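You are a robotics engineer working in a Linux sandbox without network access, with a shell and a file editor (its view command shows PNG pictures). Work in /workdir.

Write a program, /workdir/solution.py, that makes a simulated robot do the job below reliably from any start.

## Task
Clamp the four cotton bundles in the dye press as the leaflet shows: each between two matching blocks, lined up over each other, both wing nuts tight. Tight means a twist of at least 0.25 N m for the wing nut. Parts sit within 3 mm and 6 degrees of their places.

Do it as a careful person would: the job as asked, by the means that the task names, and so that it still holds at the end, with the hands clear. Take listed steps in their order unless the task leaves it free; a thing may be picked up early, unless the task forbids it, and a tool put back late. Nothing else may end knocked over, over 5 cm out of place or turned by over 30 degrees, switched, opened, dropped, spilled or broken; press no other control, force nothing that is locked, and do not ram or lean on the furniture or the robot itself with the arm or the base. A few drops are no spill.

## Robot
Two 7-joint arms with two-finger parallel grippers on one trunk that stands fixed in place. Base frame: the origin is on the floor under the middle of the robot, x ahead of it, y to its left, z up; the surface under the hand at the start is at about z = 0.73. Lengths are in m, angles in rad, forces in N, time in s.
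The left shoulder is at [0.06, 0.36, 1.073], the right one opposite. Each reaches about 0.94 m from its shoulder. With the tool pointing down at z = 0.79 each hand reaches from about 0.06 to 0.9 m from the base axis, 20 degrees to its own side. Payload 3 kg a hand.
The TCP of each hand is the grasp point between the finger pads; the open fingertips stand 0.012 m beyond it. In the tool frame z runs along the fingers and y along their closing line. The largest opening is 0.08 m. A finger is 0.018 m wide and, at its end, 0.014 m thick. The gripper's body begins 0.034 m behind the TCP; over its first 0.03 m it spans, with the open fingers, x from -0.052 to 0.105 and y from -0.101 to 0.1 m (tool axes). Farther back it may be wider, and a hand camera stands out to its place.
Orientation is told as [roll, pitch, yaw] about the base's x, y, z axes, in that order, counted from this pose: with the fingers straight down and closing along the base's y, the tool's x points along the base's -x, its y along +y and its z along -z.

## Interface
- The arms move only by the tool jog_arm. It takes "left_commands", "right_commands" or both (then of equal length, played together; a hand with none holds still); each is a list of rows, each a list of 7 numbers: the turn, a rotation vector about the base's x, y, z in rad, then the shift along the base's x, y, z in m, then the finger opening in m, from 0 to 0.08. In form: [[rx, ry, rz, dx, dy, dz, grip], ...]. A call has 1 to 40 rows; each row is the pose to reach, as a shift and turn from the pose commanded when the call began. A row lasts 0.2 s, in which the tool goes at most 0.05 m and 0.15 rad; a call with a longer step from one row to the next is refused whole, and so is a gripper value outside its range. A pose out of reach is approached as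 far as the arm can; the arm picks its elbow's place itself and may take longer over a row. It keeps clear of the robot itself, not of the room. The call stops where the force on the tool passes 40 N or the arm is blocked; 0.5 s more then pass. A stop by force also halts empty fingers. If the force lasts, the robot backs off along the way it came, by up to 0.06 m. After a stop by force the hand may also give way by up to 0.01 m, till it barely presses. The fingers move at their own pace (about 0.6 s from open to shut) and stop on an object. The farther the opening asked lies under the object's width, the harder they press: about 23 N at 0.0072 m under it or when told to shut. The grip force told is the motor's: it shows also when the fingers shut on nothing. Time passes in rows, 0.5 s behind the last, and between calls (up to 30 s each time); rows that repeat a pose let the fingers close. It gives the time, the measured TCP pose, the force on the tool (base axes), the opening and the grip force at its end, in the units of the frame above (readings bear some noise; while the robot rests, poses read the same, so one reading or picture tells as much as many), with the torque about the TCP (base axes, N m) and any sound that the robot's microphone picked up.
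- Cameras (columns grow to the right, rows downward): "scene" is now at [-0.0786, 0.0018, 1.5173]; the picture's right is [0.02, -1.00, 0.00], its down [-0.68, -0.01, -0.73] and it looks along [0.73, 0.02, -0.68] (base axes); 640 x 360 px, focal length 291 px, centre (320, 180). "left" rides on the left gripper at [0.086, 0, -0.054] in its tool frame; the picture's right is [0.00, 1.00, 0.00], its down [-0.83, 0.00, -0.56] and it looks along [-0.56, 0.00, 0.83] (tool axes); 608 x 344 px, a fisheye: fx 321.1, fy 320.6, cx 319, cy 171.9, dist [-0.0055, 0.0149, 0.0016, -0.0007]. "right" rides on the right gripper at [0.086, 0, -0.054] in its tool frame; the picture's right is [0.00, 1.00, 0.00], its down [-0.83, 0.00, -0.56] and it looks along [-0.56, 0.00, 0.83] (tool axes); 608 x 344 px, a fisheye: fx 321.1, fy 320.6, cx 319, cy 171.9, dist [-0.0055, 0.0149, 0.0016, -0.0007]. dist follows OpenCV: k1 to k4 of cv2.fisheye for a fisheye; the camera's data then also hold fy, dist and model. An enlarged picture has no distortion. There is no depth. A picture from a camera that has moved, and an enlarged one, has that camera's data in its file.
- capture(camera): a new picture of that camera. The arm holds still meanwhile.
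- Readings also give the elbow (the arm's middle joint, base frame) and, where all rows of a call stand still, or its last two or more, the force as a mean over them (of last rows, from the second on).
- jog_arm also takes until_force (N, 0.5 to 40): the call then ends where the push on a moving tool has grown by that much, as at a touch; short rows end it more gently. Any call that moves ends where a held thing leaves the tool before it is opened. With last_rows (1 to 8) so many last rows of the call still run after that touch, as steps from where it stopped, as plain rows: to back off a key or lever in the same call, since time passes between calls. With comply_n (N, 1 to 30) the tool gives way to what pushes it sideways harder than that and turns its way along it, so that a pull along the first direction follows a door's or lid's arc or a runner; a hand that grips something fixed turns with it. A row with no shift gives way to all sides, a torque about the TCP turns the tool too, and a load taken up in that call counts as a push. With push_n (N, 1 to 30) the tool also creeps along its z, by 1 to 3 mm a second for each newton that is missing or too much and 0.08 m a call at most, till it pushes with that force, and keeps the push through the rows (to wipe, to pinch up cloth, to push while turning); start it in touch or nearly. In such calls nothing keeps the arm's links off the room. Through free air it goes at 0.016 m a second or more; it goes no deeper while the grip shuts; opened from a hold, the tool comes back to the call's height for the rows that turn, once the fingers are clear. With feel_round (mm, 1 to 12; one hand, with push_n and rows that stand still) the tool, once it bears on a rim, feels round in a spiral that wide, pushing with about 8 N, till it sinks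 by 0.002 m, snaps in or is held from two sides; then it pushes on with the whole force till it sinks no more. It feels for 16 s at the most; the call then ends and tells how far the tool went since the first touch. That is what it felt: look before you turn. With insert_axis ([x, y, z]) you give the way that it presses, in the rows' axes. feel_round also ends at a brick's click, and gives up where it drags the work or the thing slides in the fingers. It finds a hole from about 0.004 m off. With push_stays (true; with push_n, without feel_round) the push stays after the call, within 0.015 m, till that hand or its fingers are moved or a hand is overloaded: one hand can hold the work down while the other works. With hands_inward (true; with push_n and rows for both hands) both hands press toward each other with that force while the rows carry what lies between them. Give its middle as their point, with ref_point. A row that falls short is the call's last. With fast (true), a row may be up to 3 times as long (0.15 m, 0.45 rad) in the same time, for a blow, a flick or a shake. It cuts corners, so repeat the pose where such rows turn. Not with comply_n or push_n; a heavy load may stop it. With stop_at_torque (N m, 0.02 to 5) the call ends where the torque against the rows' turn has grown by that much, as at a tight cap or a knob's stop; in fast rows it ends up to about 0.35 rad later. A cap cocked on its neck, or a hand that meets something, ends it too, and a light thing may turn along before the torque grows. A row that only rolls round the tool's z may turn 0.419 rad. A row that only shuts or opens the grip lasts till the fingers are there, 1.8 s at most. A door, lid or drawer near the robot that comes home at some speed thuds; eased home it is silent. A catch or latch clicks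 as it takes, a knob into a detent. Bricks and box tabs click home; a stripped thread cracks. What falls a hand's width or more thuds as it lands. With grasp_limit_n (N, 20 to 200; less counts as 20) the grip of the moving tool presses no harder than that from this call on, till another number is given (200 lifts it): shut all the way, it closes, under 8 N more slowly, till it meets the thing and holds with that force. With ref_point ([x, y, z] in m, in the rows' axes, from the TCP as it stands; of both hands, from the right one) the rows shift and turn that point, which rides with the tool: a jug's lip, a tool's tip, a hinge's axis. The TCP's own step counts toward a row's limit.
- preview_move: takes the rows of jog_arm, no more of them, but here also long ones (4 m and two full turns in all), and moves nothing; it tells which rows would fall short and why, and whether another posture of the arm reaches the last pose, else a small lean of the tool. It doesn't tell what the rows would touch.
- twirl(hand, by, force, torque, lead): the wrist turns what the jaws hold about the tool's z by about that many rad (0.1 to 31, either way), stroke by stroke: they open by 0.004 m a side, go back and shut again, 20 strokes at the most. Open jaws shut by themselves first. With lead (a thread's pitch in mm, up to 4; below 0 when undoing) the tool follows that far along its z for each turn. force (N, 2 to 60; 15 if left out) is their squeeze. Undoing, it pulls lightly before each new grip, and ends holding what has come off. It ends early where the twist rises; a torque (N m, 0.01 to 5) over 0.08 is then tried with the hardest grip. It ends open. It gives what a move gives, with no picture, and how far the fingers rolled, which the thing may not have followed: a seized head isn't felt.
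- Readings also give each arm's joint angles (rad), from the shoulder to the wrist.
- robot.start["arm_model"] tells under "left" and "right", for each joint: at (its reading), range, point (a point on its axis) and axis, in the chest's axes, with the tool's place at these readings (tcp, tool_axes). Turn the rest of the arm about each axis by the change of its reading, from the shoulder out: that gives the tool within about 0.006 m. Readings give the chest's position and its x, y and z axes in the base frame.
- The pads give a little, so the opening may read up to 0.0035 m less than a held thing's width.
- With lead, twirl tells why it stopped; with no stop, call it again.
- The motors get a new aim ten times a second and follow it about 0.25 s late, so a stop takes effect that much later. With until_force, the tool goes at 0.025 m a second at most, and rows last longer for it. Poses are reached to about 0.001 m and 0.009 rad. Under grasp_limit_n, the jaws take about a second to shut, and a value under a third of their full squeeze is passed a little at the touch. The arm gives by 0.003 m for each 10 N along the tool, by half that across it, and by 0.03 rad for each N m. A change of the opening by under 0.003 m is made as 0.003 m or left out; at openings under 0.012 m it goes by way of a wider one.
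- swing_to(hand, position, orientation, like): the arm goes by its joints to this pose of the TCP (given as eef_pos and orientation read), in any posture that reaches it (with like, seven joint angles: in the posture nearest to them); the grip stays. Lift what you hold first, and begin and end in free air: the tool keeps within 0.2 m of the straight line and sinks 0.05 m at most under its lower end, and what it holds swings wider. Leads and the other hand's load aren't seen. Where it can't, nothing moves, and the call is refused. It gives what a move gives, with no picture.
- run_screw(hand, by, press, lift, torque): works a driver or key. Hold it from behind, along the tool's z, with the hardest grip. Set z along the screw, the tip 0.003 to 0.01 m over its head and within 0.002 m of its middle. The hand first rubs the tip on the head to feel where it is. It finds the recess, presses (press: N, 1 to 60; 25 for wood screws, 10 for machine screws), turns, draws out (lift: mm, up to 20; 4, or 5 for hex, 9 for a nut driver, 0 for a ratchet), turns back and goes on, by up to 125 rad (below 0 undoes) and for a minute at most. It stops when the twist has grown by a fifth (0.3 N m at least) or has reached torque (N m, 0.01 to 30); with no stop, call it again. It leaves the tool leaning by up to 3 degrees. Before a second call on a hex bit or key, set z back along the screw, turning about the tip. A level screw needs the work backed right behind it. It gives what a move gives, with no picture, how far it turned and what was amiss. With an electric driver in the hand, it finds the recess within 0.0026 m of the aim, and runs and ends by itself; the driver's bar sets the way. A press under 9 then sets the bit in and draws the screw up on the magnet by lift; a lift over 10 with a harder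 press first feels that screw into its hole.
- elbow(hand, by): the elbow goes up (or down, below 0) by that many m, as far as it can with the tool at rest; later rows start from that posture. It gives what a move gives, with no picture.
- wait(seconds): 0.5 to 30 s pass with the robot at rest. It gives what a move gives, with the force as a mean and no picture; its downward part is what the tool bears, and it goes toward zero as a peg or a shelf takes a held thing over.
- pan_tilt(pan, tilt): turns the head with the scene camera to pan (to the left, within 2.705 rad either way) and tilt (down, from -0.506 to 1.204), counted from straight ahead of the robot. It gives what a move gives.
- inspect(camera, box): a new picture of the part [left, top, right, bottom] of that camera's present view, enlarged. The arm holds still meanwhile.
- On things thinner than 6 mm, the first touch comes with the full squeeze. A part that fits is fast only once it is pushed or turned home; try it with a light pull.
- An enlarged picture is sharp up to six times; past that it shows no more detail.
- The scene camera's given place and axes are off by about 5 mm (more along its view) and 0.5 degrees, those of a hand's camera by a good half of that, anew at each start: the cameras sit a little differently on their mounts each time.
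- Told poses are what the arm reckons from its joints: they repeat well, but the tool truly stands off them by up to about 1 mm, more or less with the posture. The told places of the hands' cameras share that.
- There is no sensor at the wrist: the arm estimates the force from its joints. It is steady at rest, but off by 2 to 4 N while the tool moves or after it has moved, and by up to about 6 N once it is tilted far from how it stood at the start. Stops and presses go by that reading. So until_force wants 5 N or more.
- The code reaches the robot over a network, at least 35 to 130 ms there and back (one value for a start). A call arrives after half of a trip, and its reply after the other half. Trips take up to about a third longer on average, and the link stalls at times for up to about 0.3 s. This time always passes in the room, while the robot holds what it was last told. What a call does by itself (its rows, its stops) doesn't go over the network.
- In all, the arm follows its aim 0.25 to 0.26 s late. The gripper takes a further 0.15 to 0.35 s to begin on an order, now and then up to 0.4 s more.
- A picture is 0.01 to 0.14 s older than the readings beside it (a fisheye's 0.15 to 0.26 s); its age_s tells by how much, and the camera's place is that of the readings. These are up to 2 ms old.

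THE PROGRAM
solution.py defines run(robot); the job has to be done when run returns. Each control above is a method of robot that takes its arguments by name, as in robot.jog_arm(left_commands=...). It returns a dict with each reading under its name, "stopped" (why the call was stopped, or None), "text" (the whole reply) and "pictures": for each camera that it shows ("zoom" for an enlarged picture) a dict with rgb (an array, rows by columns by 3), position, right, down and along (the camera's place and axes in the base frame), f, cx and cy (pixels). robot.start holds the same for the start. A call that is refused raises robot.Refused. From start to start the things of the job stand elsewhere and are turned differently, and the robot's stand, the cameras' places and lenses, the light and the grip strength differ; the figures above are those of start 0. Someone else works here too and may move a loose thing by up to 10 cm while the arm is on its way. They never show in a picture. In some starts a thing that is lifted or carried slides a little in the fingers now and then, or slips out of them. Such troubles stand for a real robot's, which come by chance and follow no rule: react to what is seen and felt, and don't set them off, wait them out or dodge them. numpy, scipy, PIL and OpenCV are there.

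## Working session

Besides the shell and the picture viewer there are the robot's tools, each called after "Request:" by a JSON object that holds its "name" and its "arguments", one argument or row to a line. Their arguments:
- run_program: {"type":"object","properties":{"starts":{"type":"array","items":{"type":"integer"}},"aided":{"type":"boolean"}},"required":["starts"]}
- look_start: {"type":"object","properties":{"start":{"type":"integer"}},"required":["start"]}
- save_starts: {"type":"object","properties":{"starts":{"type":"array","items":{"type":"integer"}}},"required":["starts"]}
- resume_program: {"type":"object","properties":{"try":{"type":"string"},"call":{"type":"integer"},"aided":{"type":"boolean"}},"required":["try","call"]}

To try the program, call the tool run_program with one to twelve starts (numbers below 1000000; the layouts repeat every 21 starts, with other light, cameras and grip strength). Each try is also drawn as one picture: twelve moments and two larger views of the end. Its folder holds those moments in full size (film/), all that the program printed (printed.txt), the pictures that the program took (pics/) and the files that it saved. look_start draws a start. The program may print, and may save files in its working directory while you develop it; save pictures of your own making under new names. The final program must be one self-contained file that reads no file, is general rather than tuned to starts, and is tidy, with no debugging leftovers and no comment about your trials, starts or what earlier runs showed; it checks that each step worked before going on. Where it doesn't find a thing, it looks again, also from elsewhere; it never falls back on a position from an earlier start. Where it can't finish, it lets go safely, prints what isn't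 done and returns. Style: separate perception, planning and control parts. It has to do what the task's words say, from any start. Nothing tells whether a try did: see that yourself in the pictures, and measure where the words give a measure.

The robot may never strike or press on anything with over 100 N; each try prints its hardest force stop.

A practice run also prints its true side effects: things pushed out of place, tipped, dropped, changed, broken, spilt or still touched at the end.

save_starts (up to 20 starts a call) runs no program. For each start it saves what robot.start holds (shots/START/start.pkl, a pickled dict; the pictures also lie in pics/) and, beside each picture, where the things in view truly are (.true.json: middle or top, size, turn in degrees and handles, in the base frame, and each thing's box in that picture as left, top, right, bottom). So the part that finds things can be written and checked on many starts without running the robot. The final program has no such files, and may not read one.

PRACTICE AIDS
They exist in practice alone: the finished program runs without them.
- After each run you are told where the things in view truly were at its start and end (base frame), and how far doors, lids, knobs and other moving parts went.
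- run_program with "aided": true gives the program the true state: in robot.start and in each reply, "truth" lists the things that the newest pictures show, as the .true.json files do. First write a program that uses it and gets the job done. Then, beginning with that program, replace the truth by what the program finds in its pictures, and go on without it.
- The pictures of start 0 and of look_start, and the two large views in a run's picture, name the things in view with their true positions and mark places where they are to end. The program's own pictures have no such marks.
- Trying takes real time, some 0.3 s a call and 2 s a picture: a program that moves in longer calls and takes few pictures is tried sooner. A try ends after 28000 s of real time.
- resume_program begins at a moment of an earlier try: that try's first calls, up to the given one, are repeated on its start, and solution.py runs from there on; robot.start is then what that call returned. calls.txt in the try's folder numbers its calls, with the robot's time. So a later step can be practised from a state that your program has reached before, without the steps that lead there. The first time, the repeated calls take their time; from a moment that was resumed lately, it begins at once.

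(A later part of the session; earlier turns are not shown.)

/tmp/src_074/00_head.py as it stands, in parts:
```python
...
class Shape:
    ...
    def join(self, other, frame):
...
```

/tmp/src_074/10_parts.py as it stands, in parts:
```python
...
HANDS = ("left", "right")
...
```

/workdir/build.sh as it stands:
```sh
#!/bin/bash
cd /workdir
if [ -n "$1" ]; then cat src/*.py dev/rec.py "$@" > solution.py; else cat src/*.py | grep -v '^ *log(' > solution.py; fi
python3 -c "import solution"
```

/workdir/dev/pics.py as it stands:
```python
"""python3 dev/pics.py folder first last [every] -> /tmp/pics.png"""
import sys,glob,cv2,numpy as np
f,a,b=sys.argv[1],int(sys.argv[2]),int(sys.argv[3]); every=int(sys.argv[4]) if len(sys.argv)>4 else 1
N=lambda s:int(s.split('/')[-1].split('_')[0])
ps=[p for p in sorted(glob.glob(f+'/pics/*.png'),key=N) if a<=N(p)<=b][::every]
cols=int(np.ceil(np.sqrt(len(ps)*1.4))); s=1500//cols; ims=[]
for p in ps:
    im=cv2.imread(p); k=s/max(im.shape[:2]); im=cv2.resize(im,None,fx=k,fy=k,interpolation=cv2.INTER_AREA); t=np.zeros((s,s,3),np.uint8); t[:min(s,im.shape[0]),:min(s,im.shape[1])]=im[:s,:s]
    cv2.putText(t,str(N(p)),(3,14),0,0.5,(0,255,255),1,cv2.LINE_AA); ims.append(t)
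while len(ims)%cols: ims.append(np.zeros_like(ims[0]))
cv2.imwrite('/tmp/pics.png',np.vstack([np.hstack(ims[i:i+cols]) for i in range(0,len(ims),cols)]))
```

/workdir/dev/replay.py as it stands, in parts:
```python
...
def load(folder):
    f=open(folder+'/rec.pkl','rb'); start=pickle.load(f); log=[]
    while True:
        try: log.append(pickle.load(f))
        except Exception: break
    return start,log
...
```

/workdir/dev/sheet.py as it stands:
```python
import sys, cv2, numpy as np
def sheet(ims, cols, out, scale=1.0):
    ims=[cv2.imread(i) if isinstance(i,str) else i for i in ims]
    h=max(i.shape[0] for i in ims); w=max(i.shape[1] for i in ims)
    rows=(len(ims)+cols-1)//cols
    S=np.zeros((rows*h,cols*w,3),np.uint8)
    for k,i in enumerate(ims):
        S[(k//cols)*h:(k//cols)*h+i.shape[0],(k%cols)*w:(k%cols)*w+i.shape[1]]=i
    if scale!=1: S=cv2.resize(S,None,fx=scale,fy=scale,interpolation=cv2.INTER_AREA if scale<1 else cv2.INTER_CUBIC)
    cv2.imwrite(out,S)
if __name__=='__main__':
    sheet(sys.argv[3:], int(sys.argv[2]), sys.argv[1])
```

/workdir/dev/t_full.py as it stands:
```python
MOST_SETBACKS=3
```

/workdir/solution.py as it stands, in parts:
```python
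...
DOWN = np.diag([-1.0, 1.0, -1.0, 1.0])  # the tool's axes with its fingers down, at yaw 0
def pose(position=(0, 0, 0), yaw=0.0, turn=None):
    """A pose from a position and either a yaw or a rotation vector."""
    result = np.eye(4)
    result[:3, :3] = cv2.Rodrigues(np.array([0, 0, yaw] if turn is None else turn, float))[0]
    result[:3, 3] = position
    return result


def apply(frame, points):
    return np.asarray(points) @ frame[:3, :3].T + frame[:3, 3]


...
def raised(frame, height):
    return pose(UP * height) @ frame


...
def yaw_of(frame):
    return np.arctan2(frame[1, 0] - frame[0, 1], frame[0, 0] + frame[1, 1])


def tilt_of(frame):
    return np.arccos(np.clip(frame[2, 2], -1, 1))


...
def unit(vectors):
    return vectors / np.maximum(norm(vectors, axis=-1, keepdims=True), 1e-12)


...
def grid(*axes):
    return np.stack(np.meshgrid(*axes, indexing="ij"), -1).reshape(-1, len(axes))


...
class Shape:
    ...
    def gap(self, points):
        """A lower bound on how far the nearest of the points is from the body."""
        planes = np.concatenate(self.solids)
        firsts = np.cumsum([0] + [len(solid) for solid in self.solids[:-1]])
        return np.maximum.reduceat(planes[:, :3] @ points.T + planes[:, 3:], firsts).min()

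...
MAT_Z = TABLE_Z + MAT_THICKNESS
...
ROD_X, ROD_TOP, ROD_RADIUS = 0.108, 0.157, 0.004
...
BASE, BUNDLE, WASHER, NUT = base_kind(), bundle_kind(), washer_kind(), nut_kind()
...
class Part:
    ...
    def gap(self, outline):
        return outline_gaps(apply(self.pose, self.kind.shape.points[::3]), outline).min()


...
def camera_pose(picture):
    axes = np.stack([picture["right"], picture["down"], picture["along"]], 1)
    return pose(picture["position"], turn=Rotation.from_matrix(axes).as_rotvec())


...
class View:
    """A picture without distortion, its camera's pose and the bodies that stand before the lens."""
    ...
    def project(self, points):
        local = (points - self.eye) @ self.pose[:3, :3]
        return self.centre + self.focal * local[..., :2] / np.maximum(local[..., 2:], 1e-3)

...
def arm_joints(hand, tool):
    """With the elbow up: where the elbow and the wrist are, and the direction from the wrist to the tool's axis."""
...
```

View /tmp/pics.png

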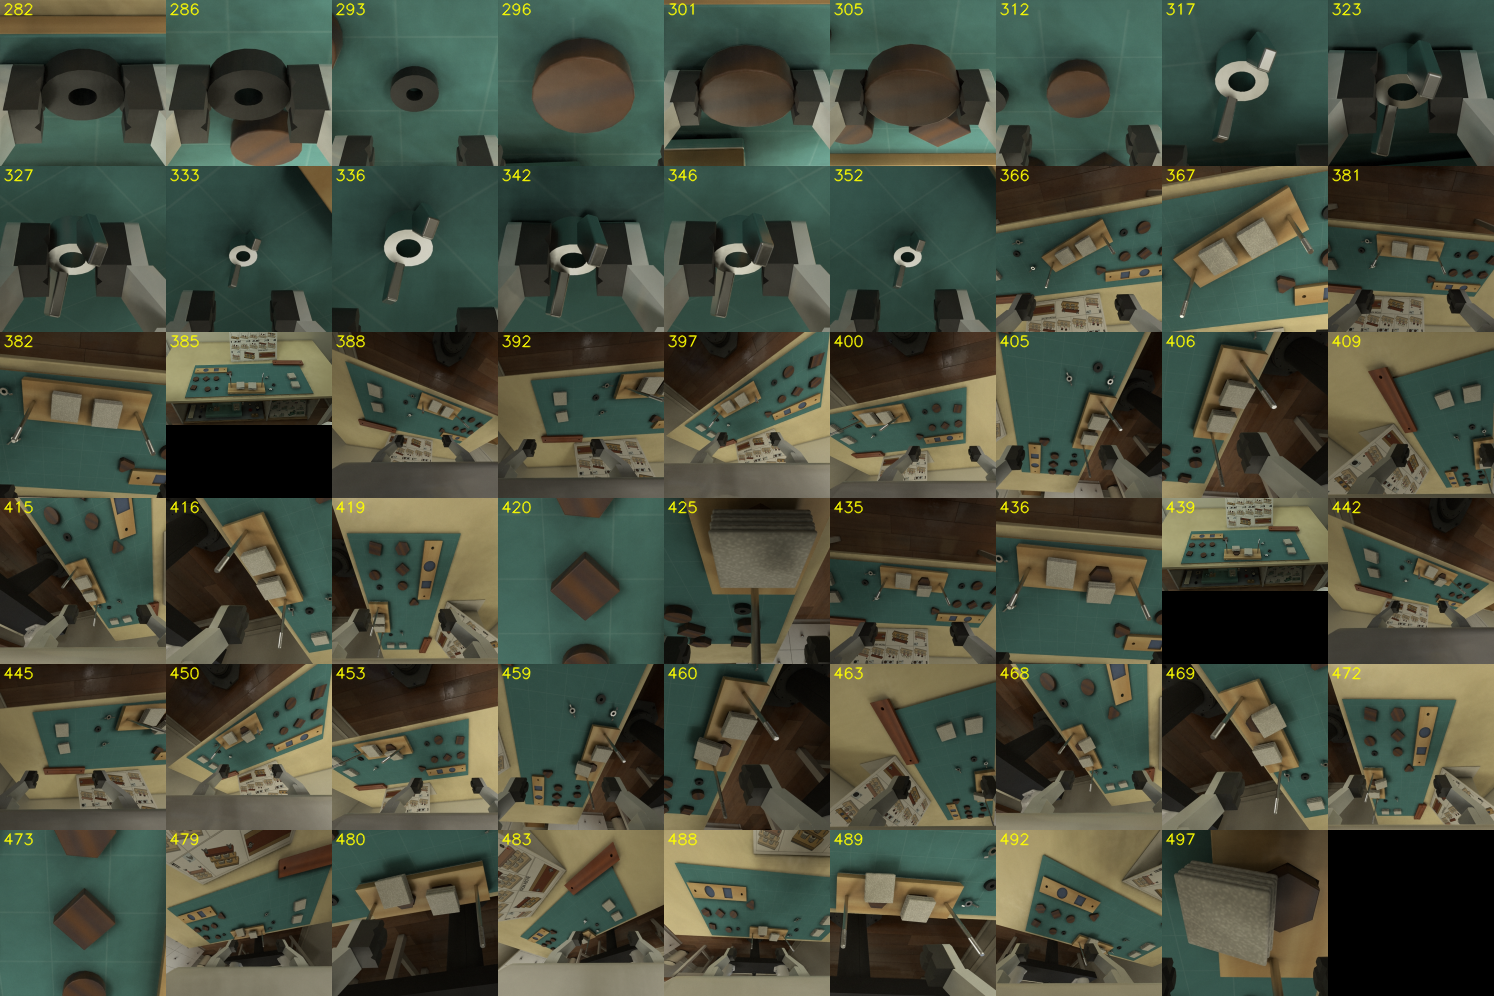

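```bash
cd /workdir && python3 dev/pics.py runs/077_start220 139 282
```

```text
(no output)
```

View /tmp/pics.png

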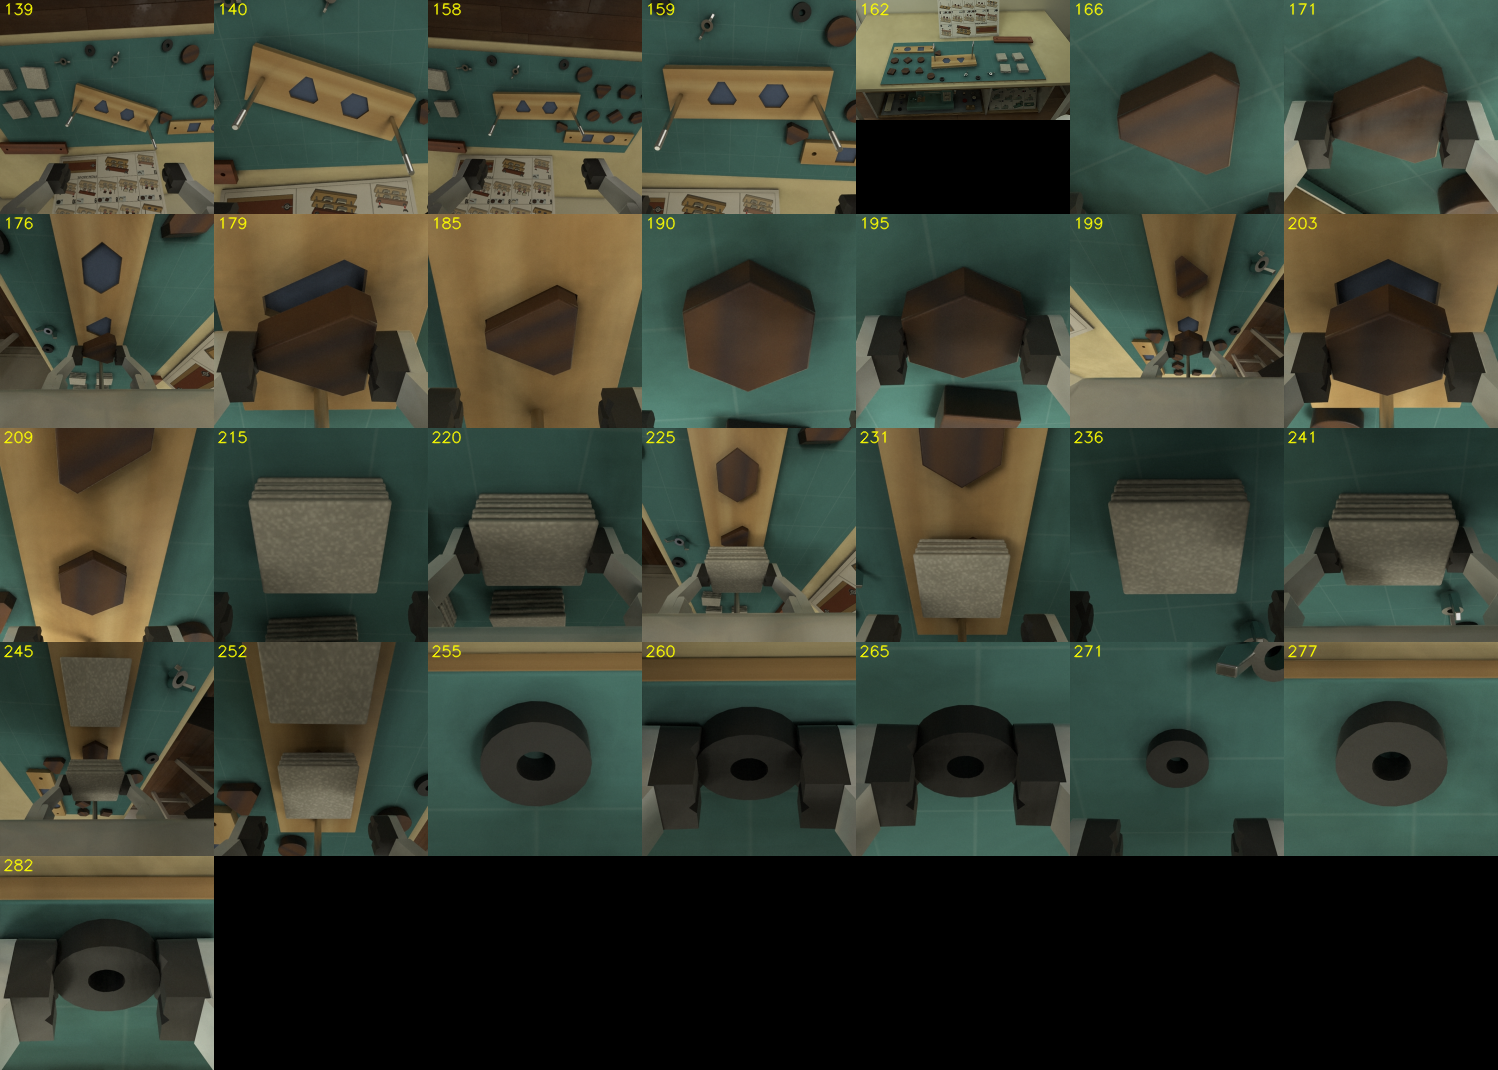

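```bash
cd /workdir
python3 - <<'EOF'
import sys,glob,json,numpy as np
sys.path.insert(0,'/workdir')
from solution import *
N=lambda s:int(s.split('/')[-1].split('_')[0])
mount=pose((0.0855,0.0009,-0.0548)); mount[:3,:3]=np.array([[0,1,0],[-0.827,0,-0.562],[-0.562,0,0.827]]).T
for p in sorted(glob.glob('/workdir/runs/077_start220/pics/*zoom.json'),key=N):
    if N(p)<420: continue
    pic=json.load(open(p)); T=camera_pose(pic)@inv(mount)
    if T[2,3]<0.95: print(N(p),np.round(T[:3,3],3),'yaw %d tilt %d'%(np.degrees(yaw_of(T@DOWN)),np.degrees(tilt_of(T@DOWN))),np.round(T[:3,2],2))
EOF
```

```text
425 [ 0.635 -0.009  0.847] yaw 89 tilt 22 [ 0.01  0.38 -0.92]
497 [ 0.652 -0.016  0.83 ] yaw 89 tilt 0 [-0.  0. -1.]
571 [ 0.613 -0.234  0.792] yaw 67 tilt 0 [-0.  0. -1.]
576 [ 0.613 -0.233  0.752] yaw 67 tilt 0 [ 0.  0. -1.]
580 [ 0.638 -0.33   0.792] yaw 67 tilt 0 [ 0.  0. -1.]
587 [ 0.639 -0.331  0.792] yaw 67 tilt 0 [-0.  0. -1.]
590 [ 0.705 -0.012  0.804] yaw 173 tilt 14 [-0.23 -0.09 -0.97]
595 [ 0.694 -0.014  0.766] yaw -178 tilt 13 [-0.2  -0.12 -0.97]
600 [ 0.746 -0.017  0.795] yaw -59 tilt 33 [-0.28  0.48 -0.83]
606 [ 0.745 -0.017  0.8  ] yaw -60 tilt 33 [-0.27  0.48 -0.83]
682 [0.798 0.069 0.795] yaw -175 tilt 21 [ 0.37  0.03 -0.93]
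750 [0.797 0.069 0.795] yaw -175 tilt 21 [ 0.37  0.04 -0.93]
818 [0.798 0.069 0.794] yaw -175 tilt 21 [ 0.37  0.04 -0.93]
885 [0.798 0.069 0.795] yaw -175 tilt 21 [ 0.37  0.03 -0.93]
```

```bash
cd /workdir && cat > dev/callof.py <<'EOF'
"""python3 dev/callof.py folder pic... -> call numbers"""
import sys,glob
N=lambda s:int(s.split('/')[-1].split('_')[0])
ps=[N(p) for p in sorted(glob.glob(sys.argv[1]+'/pics/*zoom.png'),key=N)]
L=open(sys.argv[1]+'/calls.txt').read().split('\n'); ins=[i for i,l in enumerate(L) if l.endswith('inspect')]
for a in sys.argv[2:]:
    i=ins[ps.index(int(a))]; print(a,' | '.join(L[i:i+9]))
EOF
python3 dev/callof.py runs/077_start220 425 497 682 103 109 126 252; python3 dev/pics.py runs/077_start220 43 139
```

```text
425 381 617.8 s inspect | 382 618.9 s jog_arm | 383 620.4 s jog_arm | 384 621.8 s jog_arm | 385 623.0 s wait | 386 627.1 s jog_arm | 387 627.9 s swing_to | 388 631.7 s jog_arm | 389 632.9 s wait
497 450 730.2 s inspect | 451 731.4 s jog_arm | 452 733.0 s jog_arm | 453 738.5 s jog_arm | 454 739.7 s wait | 455 741.7 s jog_arm | 456 746.1 s jog_arm | 457 746.9 s swing_to | 458 750.7 s jog_arm
682 628 1026.9 s inspect | 629 1027.9 s jog_arm | 630 1029.1 s wait | 631 1035.7 s jog_arm | 632 1036.5 s swing_to | 633 1040.3 s jog_arm | 634 1041.5 s wait | 635 1041.5 s inspect | 636 1041.8 s inspect
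103 85 140.1 s inspect | 86 146.5 s jog_arm | 87 148.3 s swing_to | 88 152.7 s jog_arm | 89 153.8 s wait | 90 153.9 s inspect | 91 155.0 s jog_arm | 92 156.6 s jog_arm | 93 157.7 s jog_arm
109 90 153.9 s inspect | 91 155.0 s jog_arm | 92 156.6 s jog_arm | 93 157.7 s jog_arm | 94 158.9 s wait | 95 159.0 s inspect | 96 160.5 s jog_arm | 97 163.3 s jog_arm | 98 164.5 s wait
126 105 171.3 s inspect | 106 179.4 s jog_arm | 107 180.8 s jog_arm | 108 181.9 s jog_arm | 109 183.3 s jog_arm | 110 186.4 s jog_arm | 111 187.8 s jog_arm | 112 189.4 s jog_arm | 113 191.0 s jog_arm
252 218 352.5 s inspect | 219 362.9 s jog_arm | 220 364.0 s wait | 221 364.1 s inspect | 222 365.1 s jog_arm | 223 366.3 s jog_arm | 224 367.4 s jog_arm | 225 368.6 s wait | 226 368.7 s inspect
```

View /tmp/pics.png

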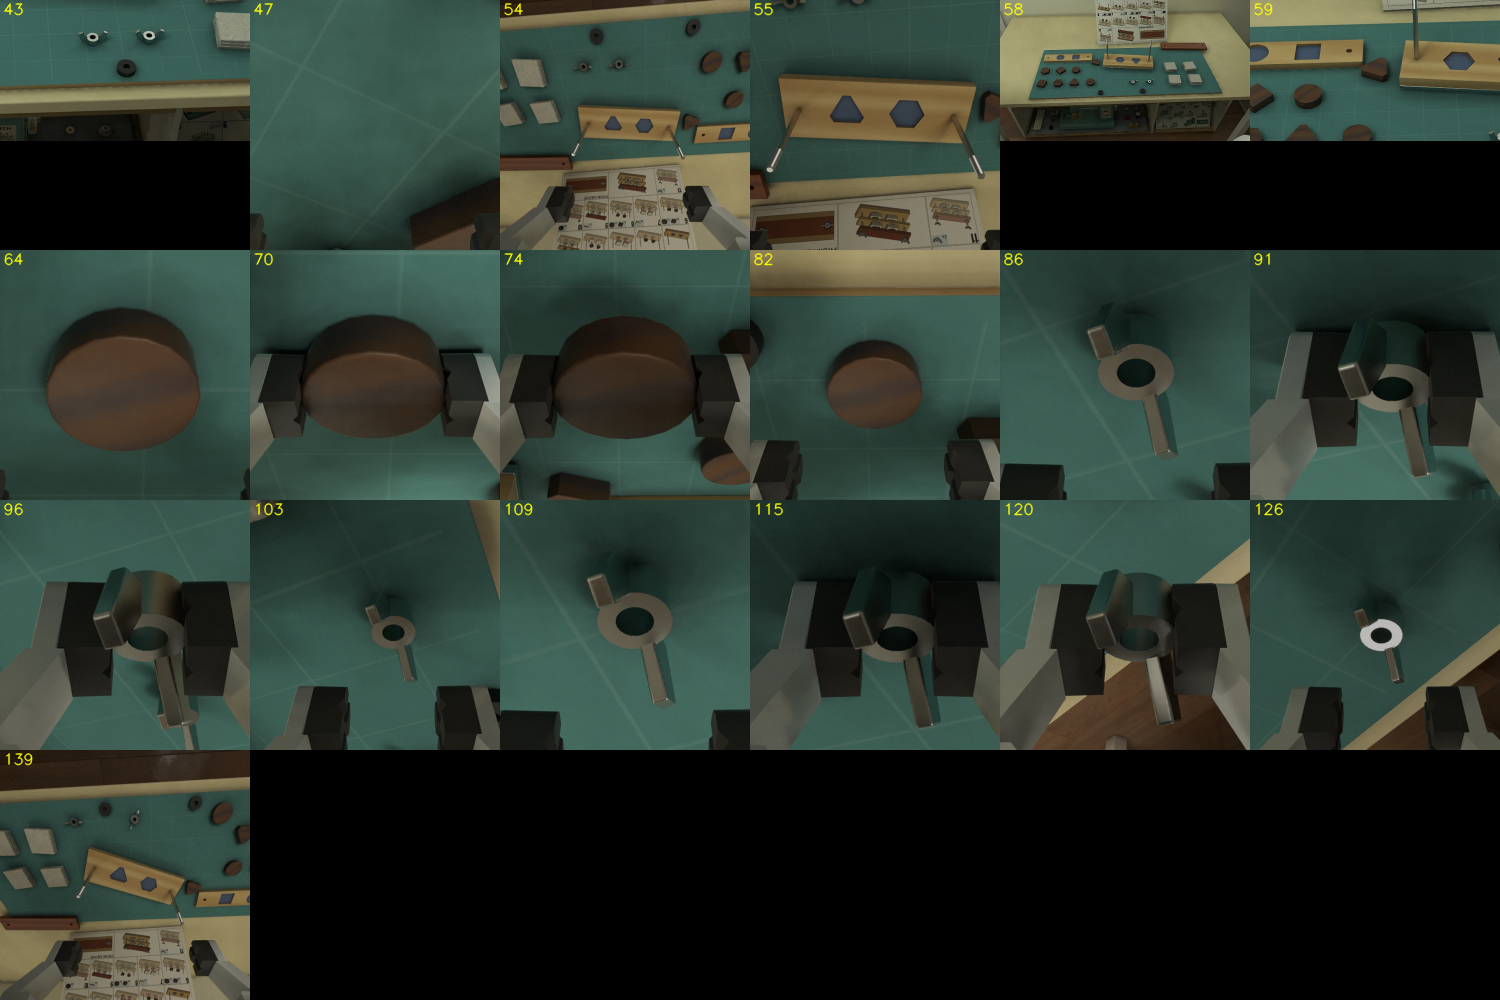

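```bash
cd /workdir && cat > dev/t_probe.py <<'EOF'
def run(robot):
    s=robot.start
    for k,v in s.items():
        if k.startswith(('left','right')) and any(w in k for w in ('pos','orient','width','joint','elbow','force')): print(k,v)
    print(s.get('stopped'))
    robot.inspect(camera='scene',box=[200,110,460,260])
    for h in HANDS: robot.capture(camera=h)
EOF
./build.sh dev/t_probe.py
```

```text
(no output)
```

Request:
{"name": "resume_program", "arguments": {
  "try": "077_start220",
  "call": 384
}}

```text
start 220: the program ran to its end; ended at 622 s after 3 calls; force stops 0; side effects: dp cloth1 is still touched; picture: runs/078_start220/film.png
truly, at the start (base frame, m): press base middle [0.791, -0.106, 0.817], turned 84.0 degrees; middle board middle [0.844, 0.217, 0.745], turned -90.0 degrees; clamp bar middle [0.922, -0.439, 0.746], turned 87.0 degrees; triangle block middle [0.658, 0.166, 0.746], turned -90.0 degrees; triangle block middle [0.748, 0.086, 0.746], turned -120.0 degrees; cotton bundle middle [0.65, -0.323, 0.748], turned -96.0 degrees; hexagon block middle [0.744, 0.322, 0.746], turned -65.0 degrees; hexagon block middle [0.654, 0.244, 0.746], turned -95.0 degrees; cotton bundle middle [0.651, -0.423, 0.748], turned -92.0 degrees; round block middle [0.744, 0.166, 0.746], turned -40.0 degrees; round block middle [0.655, 0.088, 0.746], turned -70.0 degrees; cotton bundle middle [0.745, -0.323, 0.748], turned -88.0 degrees; square block middle [0.654, 0.322, 0.746], turned -15.0 degrees; square block middle [0.744, 0.244, 0.746], turned -45.0 degrees; cotton bundle middle [0.746, -0.423, 0.748], turned -84.0 degrees; thick washer middle [0.589, 0.038, 0.743], turned 81.0 degrees
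truly, at the end (base frame, m): press base middle [0.625, -0.059, 0.817], turned 89.0 degrees; middle board middle [0.844, 0.218, 0.745], turned -90.0 degrees; clamp bar middle [0.922, -0.439, 0.746], turned 87.0 degrees; triangle block middle [0.625, -0.104, 0.767], turned -152.0 degrees; triangle block middle [0.804, 0.064, 0.746], turned -116.0 degrees; cotton bundle middle [0.658, -0.014, 0.784], turned -89.0 degrees; hexagon block middle [0.744, 0.323, 0.746], turned -65.0 degrees; hexagon block middle [0.627, -0.017, 0.767], turned -91.0 degrees; cotton bundle middle [0.651, -0.422, 0.748], turned -92.0 degrees; round block middle [0.745, 0.167, 0.746], turned -40.0 degrees; round block middle [0.635, 0.22, 0.746], turned -70.0 degrees; cotton bundle middle [0.617, -0.1, 0.784], turned -94.0 degrees; square block middle [0.654, 0.323, 0.746], turned -15.0 degrees; square block middle [0.744, 0.245, 0.746], turned -45.0 degrees; cotton bundle middle [0.746, -0.422, 0.748], turned -84.0 degrees; thick washer middle [0.643, 0.156, 0.743], turned 81.0 degrees
left_eef_pos [0.3996, 0.5598, 0.9802]
left_orientation [0.0, 0.004, -0.299]
left_contact_force [-0.6, -0.9, 1.3]
left_mean force [-0.61, -0.93, 1.36]
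left_grip_width 0.0795
left_gripper_force 0.0
left_joint angles [-0.569, -0.33, 0.04, 2.681, 0.014, 0.792, -0.84]
left_elbow [0.041, 0.3439, 1.3988]
right_eef_pos [0.6262, -0.023, 0.8079]
right_orientation [-0.003, -0.391, 1.557]
right_contact_force [-1.6, -1.3, 2.2]
right_mean force [-1.94, -1.12, 2.49]
right_grip_width 0.0
right_gripper_force 24.7
right_joint angles [0.11, 0.712, 0.41, 1.909, 0.232, 0.407, -1.356]
right_elbow [0.3181, -0.298, 1.263]
right joints allow a turn about the tool's z of [3.84, -2.967]
None
```

Request:
{"name": "resume_program", "arguments": {
  "try": "077_start220",
  "call": 629
}}

```text
start 220: the program ran to its end; ended at 1028 s after 3 calls; force stops 0; side effects: dp base is still touched; picture: runs/079_start220/film.png
truly, at the start (base frame, m): press base middle [0.791, -0.106, 0.817], turned 84.0 degrees; middle board middle [0.844, 0.217, 0.745], turned -90.0 degrees; clamp bar middle [0.922, -0.439, 0.746], turned 87.0 degrees; triangle block middle [0.658, 0.166, 0.746], turned -90.0 degrees; triangle block middle [0.748, 0.086, 0.746], turned -120.0 degrees; cotton bundle middle [0.65, -0.323, 0.748], turned -96.0 degrees; hexagon block middle [0.744, 0.322, 0.746], turned -65.0 degrees; hexagon block middle [0.654, 0.244, 0.746], turned -95.0 degrees; cotton bundle middle [0.651, -0.423, 0.748], turned -92.0 degrees; round block middle [0.744, 0.166, 0.746], turned -40.0 degrees; round block middle [0.655, 0.088, 0.746], turned -70.0 degrees; cotton bundle middle [0.745, -0.323, 0.748], turned -88.0 degrees; square block middle [0.654, 0.322, 0.746], turned -15.0 degrees; square block middle [0.744, 0.244, 0.746], turned -45.0 degrees; cotton bundle middle [0.746, -0.423, 0.748], turned -84.0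 degrees; thick washer middle [0.589, 0.038, 0.743], turned 81.0 degrees
truly, at the end (base frame, m): press base middle [0.625, -0.059, 0.818], turned 89.0 degrees; middle board middle [0.844, 0.218, 0.745], turned -90.0 degrees; clamp bar middle [0.922, -0.439, 0.746], turned 87.0 degrees; triangle block middle [0.625, -0.104, 0.768], turned -152.0 degrees; triangle block middle [0.804, 0.064, 0.746], turned -116.0 degrees; cotton bundle middle [0.743, -0.013, 0.748], turned 31.0 degrees; hexagon block middle [0.744, 0.323, 0.746], turned -65.0 degrees; hexagon block middle [0.627, -0.017, 0.768], turned -91.0 degrees; cotton bundle middle [0.651, -0.422, 0.748], turned -92.0 degrees; round block middle [0.745, 0.167, 0.746], turned -40.0 degrees; round block middle [0.635, 0.22, 0.746], turned -70.0 degrees; cotton bundle middle [0.618, -0.1, 0.784], turned -94.0 degrees; square block middle [0.654, 0.323, 0.746], turned -15.0 degrees; square block middle [0.744, 0.245, 0.746], turned -45.0 degrees; cotton bundle middle [0.746, -0.422, 0.748], turned -84.0 degrees; thick washer middle [0.643, 0.156, 0.743], turned 81.0 degrees
left_eef_pos [0.8008, 0.067, 0.7984]
left_orientation [0.012, 0.4, -3.053]
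left_contact_force [-1.2, 0.5, 1.3]
left_grip_width 0.0505
left_gripper_force 0.0
left_joint angles [0.234, 1.028, 0.199, 1.306, -0.653, 0.525, -2.225]
left_elbow [0.36, 0.2719, 1.167]
right_eef_pos [0.3993, -0.56, 0.9796]
right_orientation [0.0, 0.0, 0.3]
right_contact_force [-1.0, 0.1, 0.2]
right_grip_width 0.0798
right_gripper_force 0.0
right_joint angles [-0.517, -0.33, -0.016, 2.683, -0.009, 0.789, -0.826]
right_elbow [0.038, -0.3491, 1.3991]
left joints allow a turn about the tool's z of [1.571, -5.061]
stopped in row 2 (left hand): the arm was blocked (forearm on something outside); the commanded pose is now the measured one
```

```bash
cd /workdir && ./build.sh dev/t_full.py && cat > /tmp/fa.py <<'EOF'
import sys,pickle,numpy as np
sys.path.insert(0,'/workdir')
from solution import *
np.set_printoptions(precision=3,suppress=True)
st=pickle.load(open('shots/0/start.pkl','rb')); M=st['arm_model']['left']
J=M['joints'] if 'joints' in M else None
print(M.keys())
q=[0.234, 1.028, 0.199, 1.306, -0.653, 0.525, -2.225]
T=pose((0,0,1.0728)); pts=[];axs=[]
for j,a in zip(J,q):
    p,ax=np.array(j['point']),np.array(j['axis'])
    pts.append(apply(T,p)); axs.append(T[:3,:3]@ax)
    T=T@pose(p,turn=ax*(a-j['at']))@pose(-p)
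print('tcp',apply(T,M['tcp']))
for p,a in zip(pts,axs): print(p,a)
tool=pose([0.8008, 0.067, 0.7984],turn=Rotation.from_euler('xyz',[0.012, 0.4, -3.053]).as_rotvec())@DOWN
e,w,a=arm_joints('left',tool); print('model',e,w,a)
press=pose((0.625,-0.059,MAT_Z),np.radians(89)); tip=apply(press,(ROD_X,0,ROD_TOP)); print('tip',tip)
back,left=unit(e-w),np.cross(a,tool[:3,2]); down=np.cross(back,left); print('model frame',(tip-w)@np.array([back,left,down]).T, left, down)
print('true frame',(tip-pts[5])@np.array([axs[4],axs[5],np.cross(axs[4],axs[5])]).T)
for dz in (0,-0.04):
    t=raised(tool,dz); e,w,a=arm_joints('left',t)
    mid=w+grid(np.arange(0,0.25,0.03),(0,0.03,0.06,0.09))@[unit(e-w),np.cross(a,t[:3,2])]
    print(dz,BASE.shape.gap(apply(inv(press),mid)),norm(mid-tip,axis=1).min(),0.05+0.025*tilt_of(t@DOWN))
EOF
python3 /tmp/fa.py; ls runs/079_start220/pics | tail
```

```text
dict_keys(['at', 'range', 'point', 'axis', 'slides', 'tcp', 'tool_axes'])
686_zoom.json
686_zoom.png
687_left.json
687_left.png
688_right.json
688_right.pngTraceback (most recent call last):
  File "/tmp/fa.py", line 10, in <module>
    for j,a in zip(J,q):
               ~~~^^^^^
TypeError: 'NoneType' object is not iterable
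```

```bash
cd /workdir && sed -i "s/^J=.*/J=[dict(point=p,axis=a,at=t) for p,a,t in zip(M['point'],M['axis'],M['at'])]/" /tmp/fa.py && python3 /tmp/fa.py
```

```text
dict_keys(['at', 'range', 'point', 'axis', 'slides', 'tcp', 'tool_axes'])
tcp [0.801 0.067 0.798]
[0.06  0.36  1.073] [ 0.  0. -1.]
[0.06  0.36  1.073] [0.232 0.973 0.   ]
[0.323 0.297 1.236] [-0.833  0.198 -0.517]
[0.36  0.272 1.167] [ 0.327  0.93  -0.169]
[0.666 0.128 0.967] [-0.649  0.351  0.675]
[0.666 0.128 0.967] [0.677 0.671 0.302]
[0.763 0.065 0.89 ] [-0.388 -0.023  0.921]
model [0.347 0.24  1.172] [0.653 0.112 0.962] [ 0.769 -0.559  0.311]
tip [0.627 0.049 0.896]
model frame [-0.036 -0.08   0.034] [0.508 0.829 0.235] [-0.368  0.455 -0.811]
true frame [-0.05  -0.101  0.01 ]
0 0.0671807968488177 0.09428211912128423 0.060004256492239026
-0.04 0.06448669879615351 0.07353648460913548 0.060004256492239026
```

View /workdir/runs/079_start220/pics/686_zoom.png

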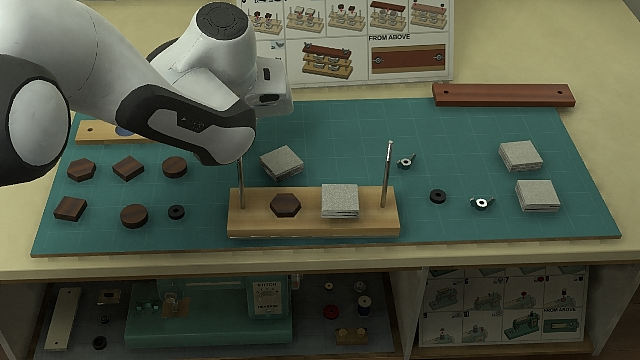

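```bash
cd /workdir && cat > /tmp/fb.py <<'EOF'
import sys,pickle,numpy as np
sys.path.insert(0,'/workdir')
from solution import *
ims=[]
for s in (0,3,5,8):
    st=pickle.load(open(f'shots/{s}/start.pkl','rb')); pic=st['pictures']['scene']; v=View(pic,camera_pose(pic))
    im=cv2.resize(pic['rgb'][:,:,::-1],None,fx=2,fy=2,interpolation=cv2.INTER_CUBIC)
    for h in HANDS:
        M=st['arm_model'][h]; T=pose(st['chest position']); pts=[];axs=[]
        for p,ax,at,a in zip(M['point'],M['axis'],M['at'],st[h+'_joint angles']):
            p,ax=np.array(p),np.array(ax); pts.append(apply(T,p)); axs.append(T[:3,:3]@ax); T=T@pose(p,turn=ax*(a-at))@pose(-p)
        print(s,h,np.round(axs[5],2))
        for d,c in ((0,(0,255,255)),(0.05,(0,255,0)),(0.1,(0,255,0)),(0.13,(0,255,0)),(-0.05,(0,0,255)),(-0.1,(0,0,255)),(-0.13,(0,0,255))):
            cv2.circle(im,tuple((2*v.project(pts[5]+d*axs[5])).astype(int).tolist()),3,c,-1)
    ims.append(im[:300])
cv2.imwrite('/tmp/fb.png',np.vstack(ims))
EOF
python3 /tmp/fb.py; grep -l "forearm" runs/*/printed.txt runs/*/log.txt 2>/dev/null
```

```text
0 left [0.25 0.97 0.  ]
0 right [-0.36  0.93 -0.  ]
3 left [ 0.25  0.97 -0.  ]
3 right [-0.27  0.96  0.  ]
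5 left [0.22 0.98 0.  ]
5 right [-0.23  0.97  0.  ]
8 left [0.33 0.94 0.  ]
8 right [-0.11  0.99 -0.  ]
runs/077_start220/printed.txt
runs/079_start220/printed.txt
```

View /tmp/fb.png

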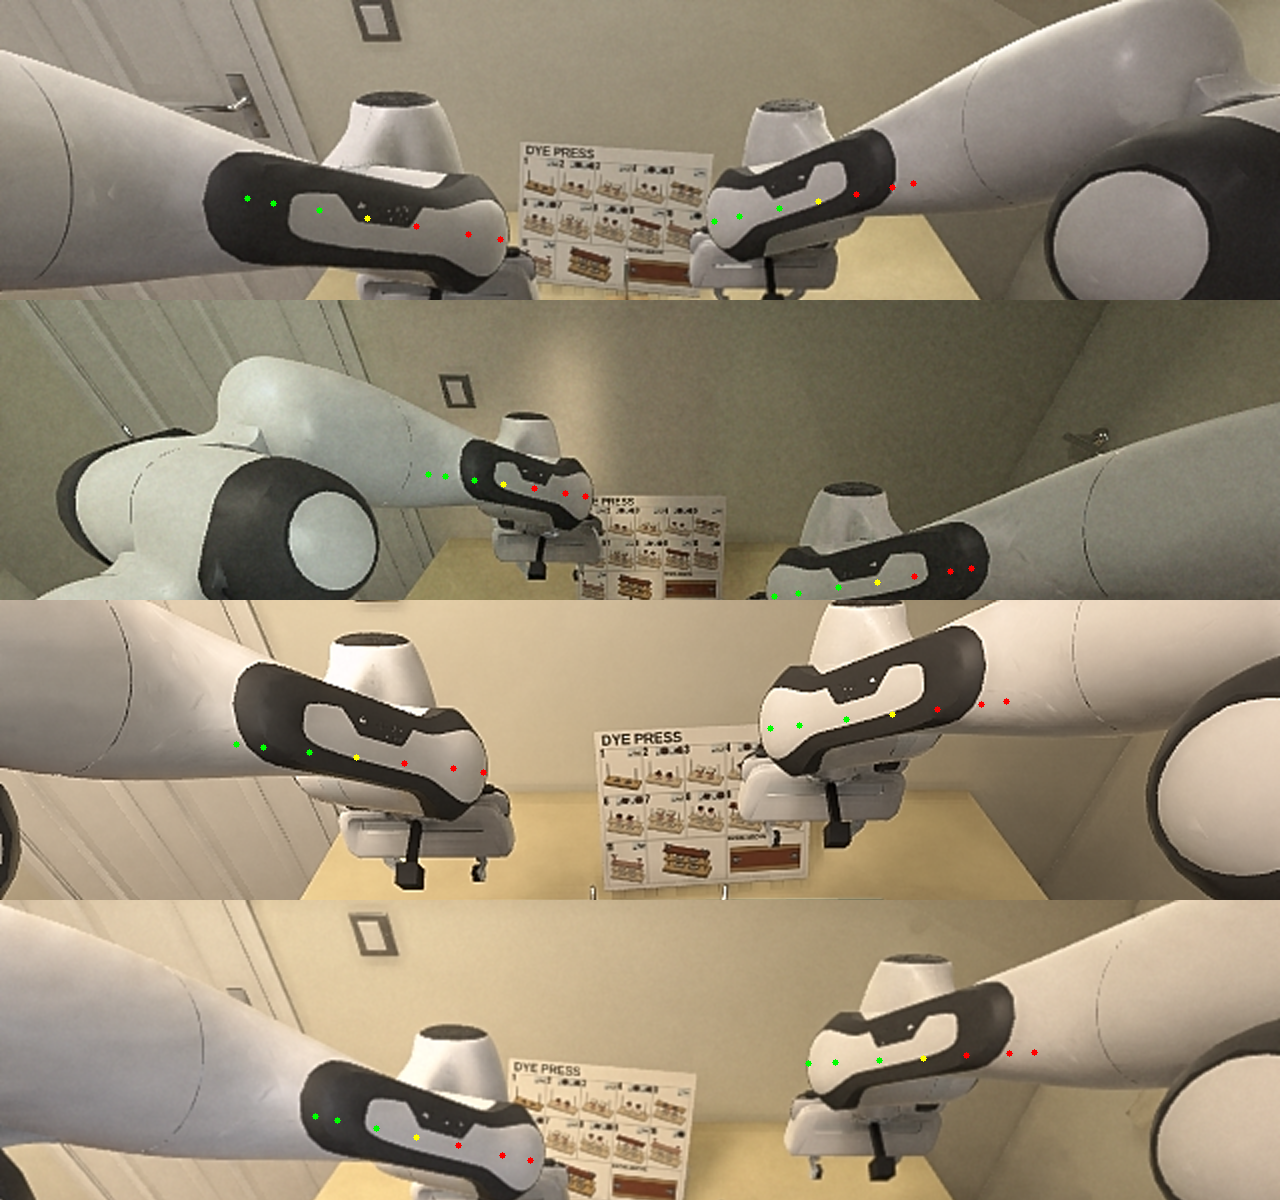

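```bash
cd /workdir
cp -r src /tmp/src_v2; cat dev/plan_sim.py dev/drop_sim.py; ls shots | tr '\n' ' '
```

```text
import sys,json,time,numpy as np,cv2
sys.path.insert(0,'/workdir'); sys.path.insert(0,'/workdir/dev')
from solution import *
from sheet import sheet
np.set_printoptions(precision=3,suppress=True,linewidth=200)
K={k.name:k for k in BLOCKS+(BOARD,BAR,BUNDLE)}
def truth(i):
    th={}
    for c in ('scene','left','right'):
        for t in json.load(open(f'/workdir/shots/{i}/pics/000_{c}.true.json'))['things']: th[(t['name'],tuple(t['centre']))]=t
    return list(th.values())
def layout(i,seed=0):
    rng=np.random.default_rng(i*100+seed)
    th=truth(i if i<10 else int(rng.integers(10)))
    P=lambda t:pose((*t['centre'][:2],MAT_Z),np.radians(t['yaw']))
    loose=[Part(K[t['name']],P(t)) for t in th if t['name'] in K]
    press=P(th[0]); a,b=loose[0].pose,loose[1].pose
    mat=pose((a+b)[:3,3]/2,yaw_of(a)+np.pi/2)@pose((-0.095,0,0))
    if i>=10:
        T=pose((rng.uniform(0.63,0.855),rng.uniform(-0.06,0.06),MAT_Z),rng.uniform(-.03,.03))@inv(mat)
        mat,press=T@mat,T@press
        for p in loose: p.pose=T@p.pose
    bench=Bench(mat,press,[],loose)
    for k in (WASHER,WASHER,NUT,NUT):
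        while True:
            p=Part(k,mat@pose((rng.uniform(-0.17,-0.03) if k is WASHER else rng.uniform(-0.13,-0.09),rng.uniform(-0.16,0.14 if k is WASHER else 0.03),0),rng.uniform(-3.14,3.14))@(NUT.lying if k is NUT and rng.random()<0.6 else EYE))
            if min(o.gap(p.footprint) for o in [bench.base,*bench.loose])>0.003 and p.gap(bench.base.footprint)>0: break
        bench.loose.append(p)
    return bench
def draw(bench,extra=(),label=''):
    im=np.full((300,520,3),255,np.uint8); c=bench.mat[:2,3]
    px=lambda o:np.c_[260-(o[:,1]-c[1])*520,150-(o[:,0]-c[0])*520].round().astype(np.int32)
    cv2.polylines(im,[px(apply(bench.mat,with_z(rectangle(*MAT_SIZE),0)))],True,(0,150,0))
    for o in extra: cv2.polylines(im,[px(o)],True,(255,200,200))
    for p in [bench.base,*bench.loose]: cv2.polylines(im,[px(p.footprint)],True,(0,0,200) if p.kind in(NUT,WASHER) else (0,0,0))
    cv2.putText(im,label,(4,16),0,0.5,(0,0,0)); return im
def simulate(i,seed=0,ims=None,b=None):
    b=b or layout(i,seed); out=[]; T=[]; p0=b.press.copy()
    if ims is not None: ims.append(draw(b,label=str(i)))
    for n in range(70):
        if not b.to_do: break
        t=time.time(); a=next_action(b); T.append(time.time()-t)
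        if a is None: out.append('STUCK '+b.to_do[0].kind.name); break
        if isinstance(a,Walk):
            for s in a.strides: b.press=s.poses(b.press)[-1]
            out.append('WALK(%.3f,%.3f,%d)'%(*b.press[:2,3],np.degrees(yaw_of(b.press))))
            if ims is not None: ims.append(draw(b,a.swept,'walk'))
        elif isinstance(a,Drag): 
            way=(a.path[-1]-a.path[0])[:3,3]*[1,1,0]; end=np.sign(apply(inv(a.part.pose),a.path[0][:3,3])[0])
            a.part.pose=[*trailing(a.part.pose,end,way,TRAILS[0])][-1]; out.append('DRAG-%s%d'%(a.part.kind.name[:3],norm(way)*1000))
            if ims is not None: ims.append(draw(b,a.swept,'drag'))
        elif isinstance(a,Sweep): a.part.pose=pose((a.path[-1]-a.path[0])[:3,3])@a.part.pose; out.append('SWEEP')
        elif a.step: b.loose.remove(a.part); b.stack.append(a.step); out.append(a.take.hand[0].upper())
        else:
            a.part.pose=settled(a.put.pose,b.mat); out.append('(%s:%s%s)'%(a.take.hand[0],a.part.kind.name[:3],'' if a.take.grip.is_firm else '*'))
    if ims is not None and b.to_do: ims.append(draw(b,label='stuck'))
    print(i,p0[:2,3],'%d'%np.degrees(yaw_of(p0)),'n',len(out),'t %.0f/%.0f'%(max(T),sum(T)),' '.join(out),flush=True)
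    return b
if __name__=='__main__':
    ims=[]
    for i in eval(sys.argv[1]): simulate(i,0,ims)
    sheet(ims,4,'/tmp/s.png')
"""where near the press can a dropped part not be fetched?"""
import sys; sys.path.insert(0,'dev')
from plan_sim import *
from multiprocessing import Pool
def case(a):
    stage,seed=a; rng=np.random.default_rng(seed)
    press=pose((0.72,rng.uniform(-0.05,0.05),MAT_Z),-np.pi/2); mat=pose(press[:3,3]+[-0.035,0,0])
    b=Bench(mat,press,list(STEPS[:stage]),[]); k=STEPS[stage].kind
    while True:
        p=Part(k,press@pose((rng.uniform(-.21,.21),rng.uniform(-.125,.125),0),rng.uniform(-3.14,3.14))@(NUT.lying if k is NUT and rng.random()<0.6 else EYE))
        if p.gap(b.base.footprint)>0.0005 and past_mat(mat,p.middle)<-0.02: break
    b.loose.append(p); p0=inv(press)@p.pose; o=''
    for n in range(6):
        a=next_action(b)
        if a is None:
            far=not holds(p,replace(b,loose=[],press=pose((-1,0,MAT_Z))).surroundings(),HANDS,k.grips)
            return stage,False,p0,o+('F' if far else '')
        if isinstance(a,Walk):
            for s in a.strides: b.press=s.poses(b.press)[-1]
            o+='W'
        elif isinstance(a,Sweep): a.part.pose=pose((a.path[-1]-a.path[0])[:3,3])@a.part.pose; o+='S'
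        elif a.step: return stage,True,p0,o
        else: a.part.pose=settled(a.put.pose,b.mat); o+='m'
    return stage,False,p0,o
if __name__=='__main__':
    stages=eval(sys.argv[1]); N=int(sys.argv[2]); t=time.time()
    R=Pool(2).map(case,[(s,i+1000*s) for s in stages for i in range(N)],1); ims=[]
    for s in stages:
        r=[x for x in R if x[0]==s]; print(s,STEPS[s].kind.name,'stuck %d/%d'%(sum(not x[1] for x in r),len(r)),'far',sum('F' in x[3] for x in r),[('%d,%d'%tuple(x[2][:2,3]*1000),x[3]) for x in r if not x[1] and 'F' not in x[3]],'sweeps',sum('S' in x[3] for x in r),'walks',sum('W' in x[3] for x in r))
        im=np.full((280,440,3),255,np.uint8); cv2.rectangle(im,(90,95),(350,185),(0,0,0)); cv2.putText(im,'%d %s'%(s,STEPS[s].kind.name),(120,145),0,0.6,(0,0,0))
        for _,ok,p,o in r: cv2.circle(im,(int(220+p[0,3]*1000),int(140-p[1,3]*1000)),4,((255,0,0) if 'W' in o else (0,200,255) if 'S' in o else (0,170,0)) if ok else (0,0,255),-1)
        ims.append(im)
    sheet(ims,3,'/tmp/s.png',0.7); print('%d s'%(time.time()-t))
0 1 10 11 12 13 2 21 22 23 24 25 26 27 28 29 3 30 4 42 43 44 45 46 47 48 49 5 50 51 6 63 64 65 66 67 68 69 7 70 71 72 8 84 85 86 87 88 89 9 90 91 92 93 
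```

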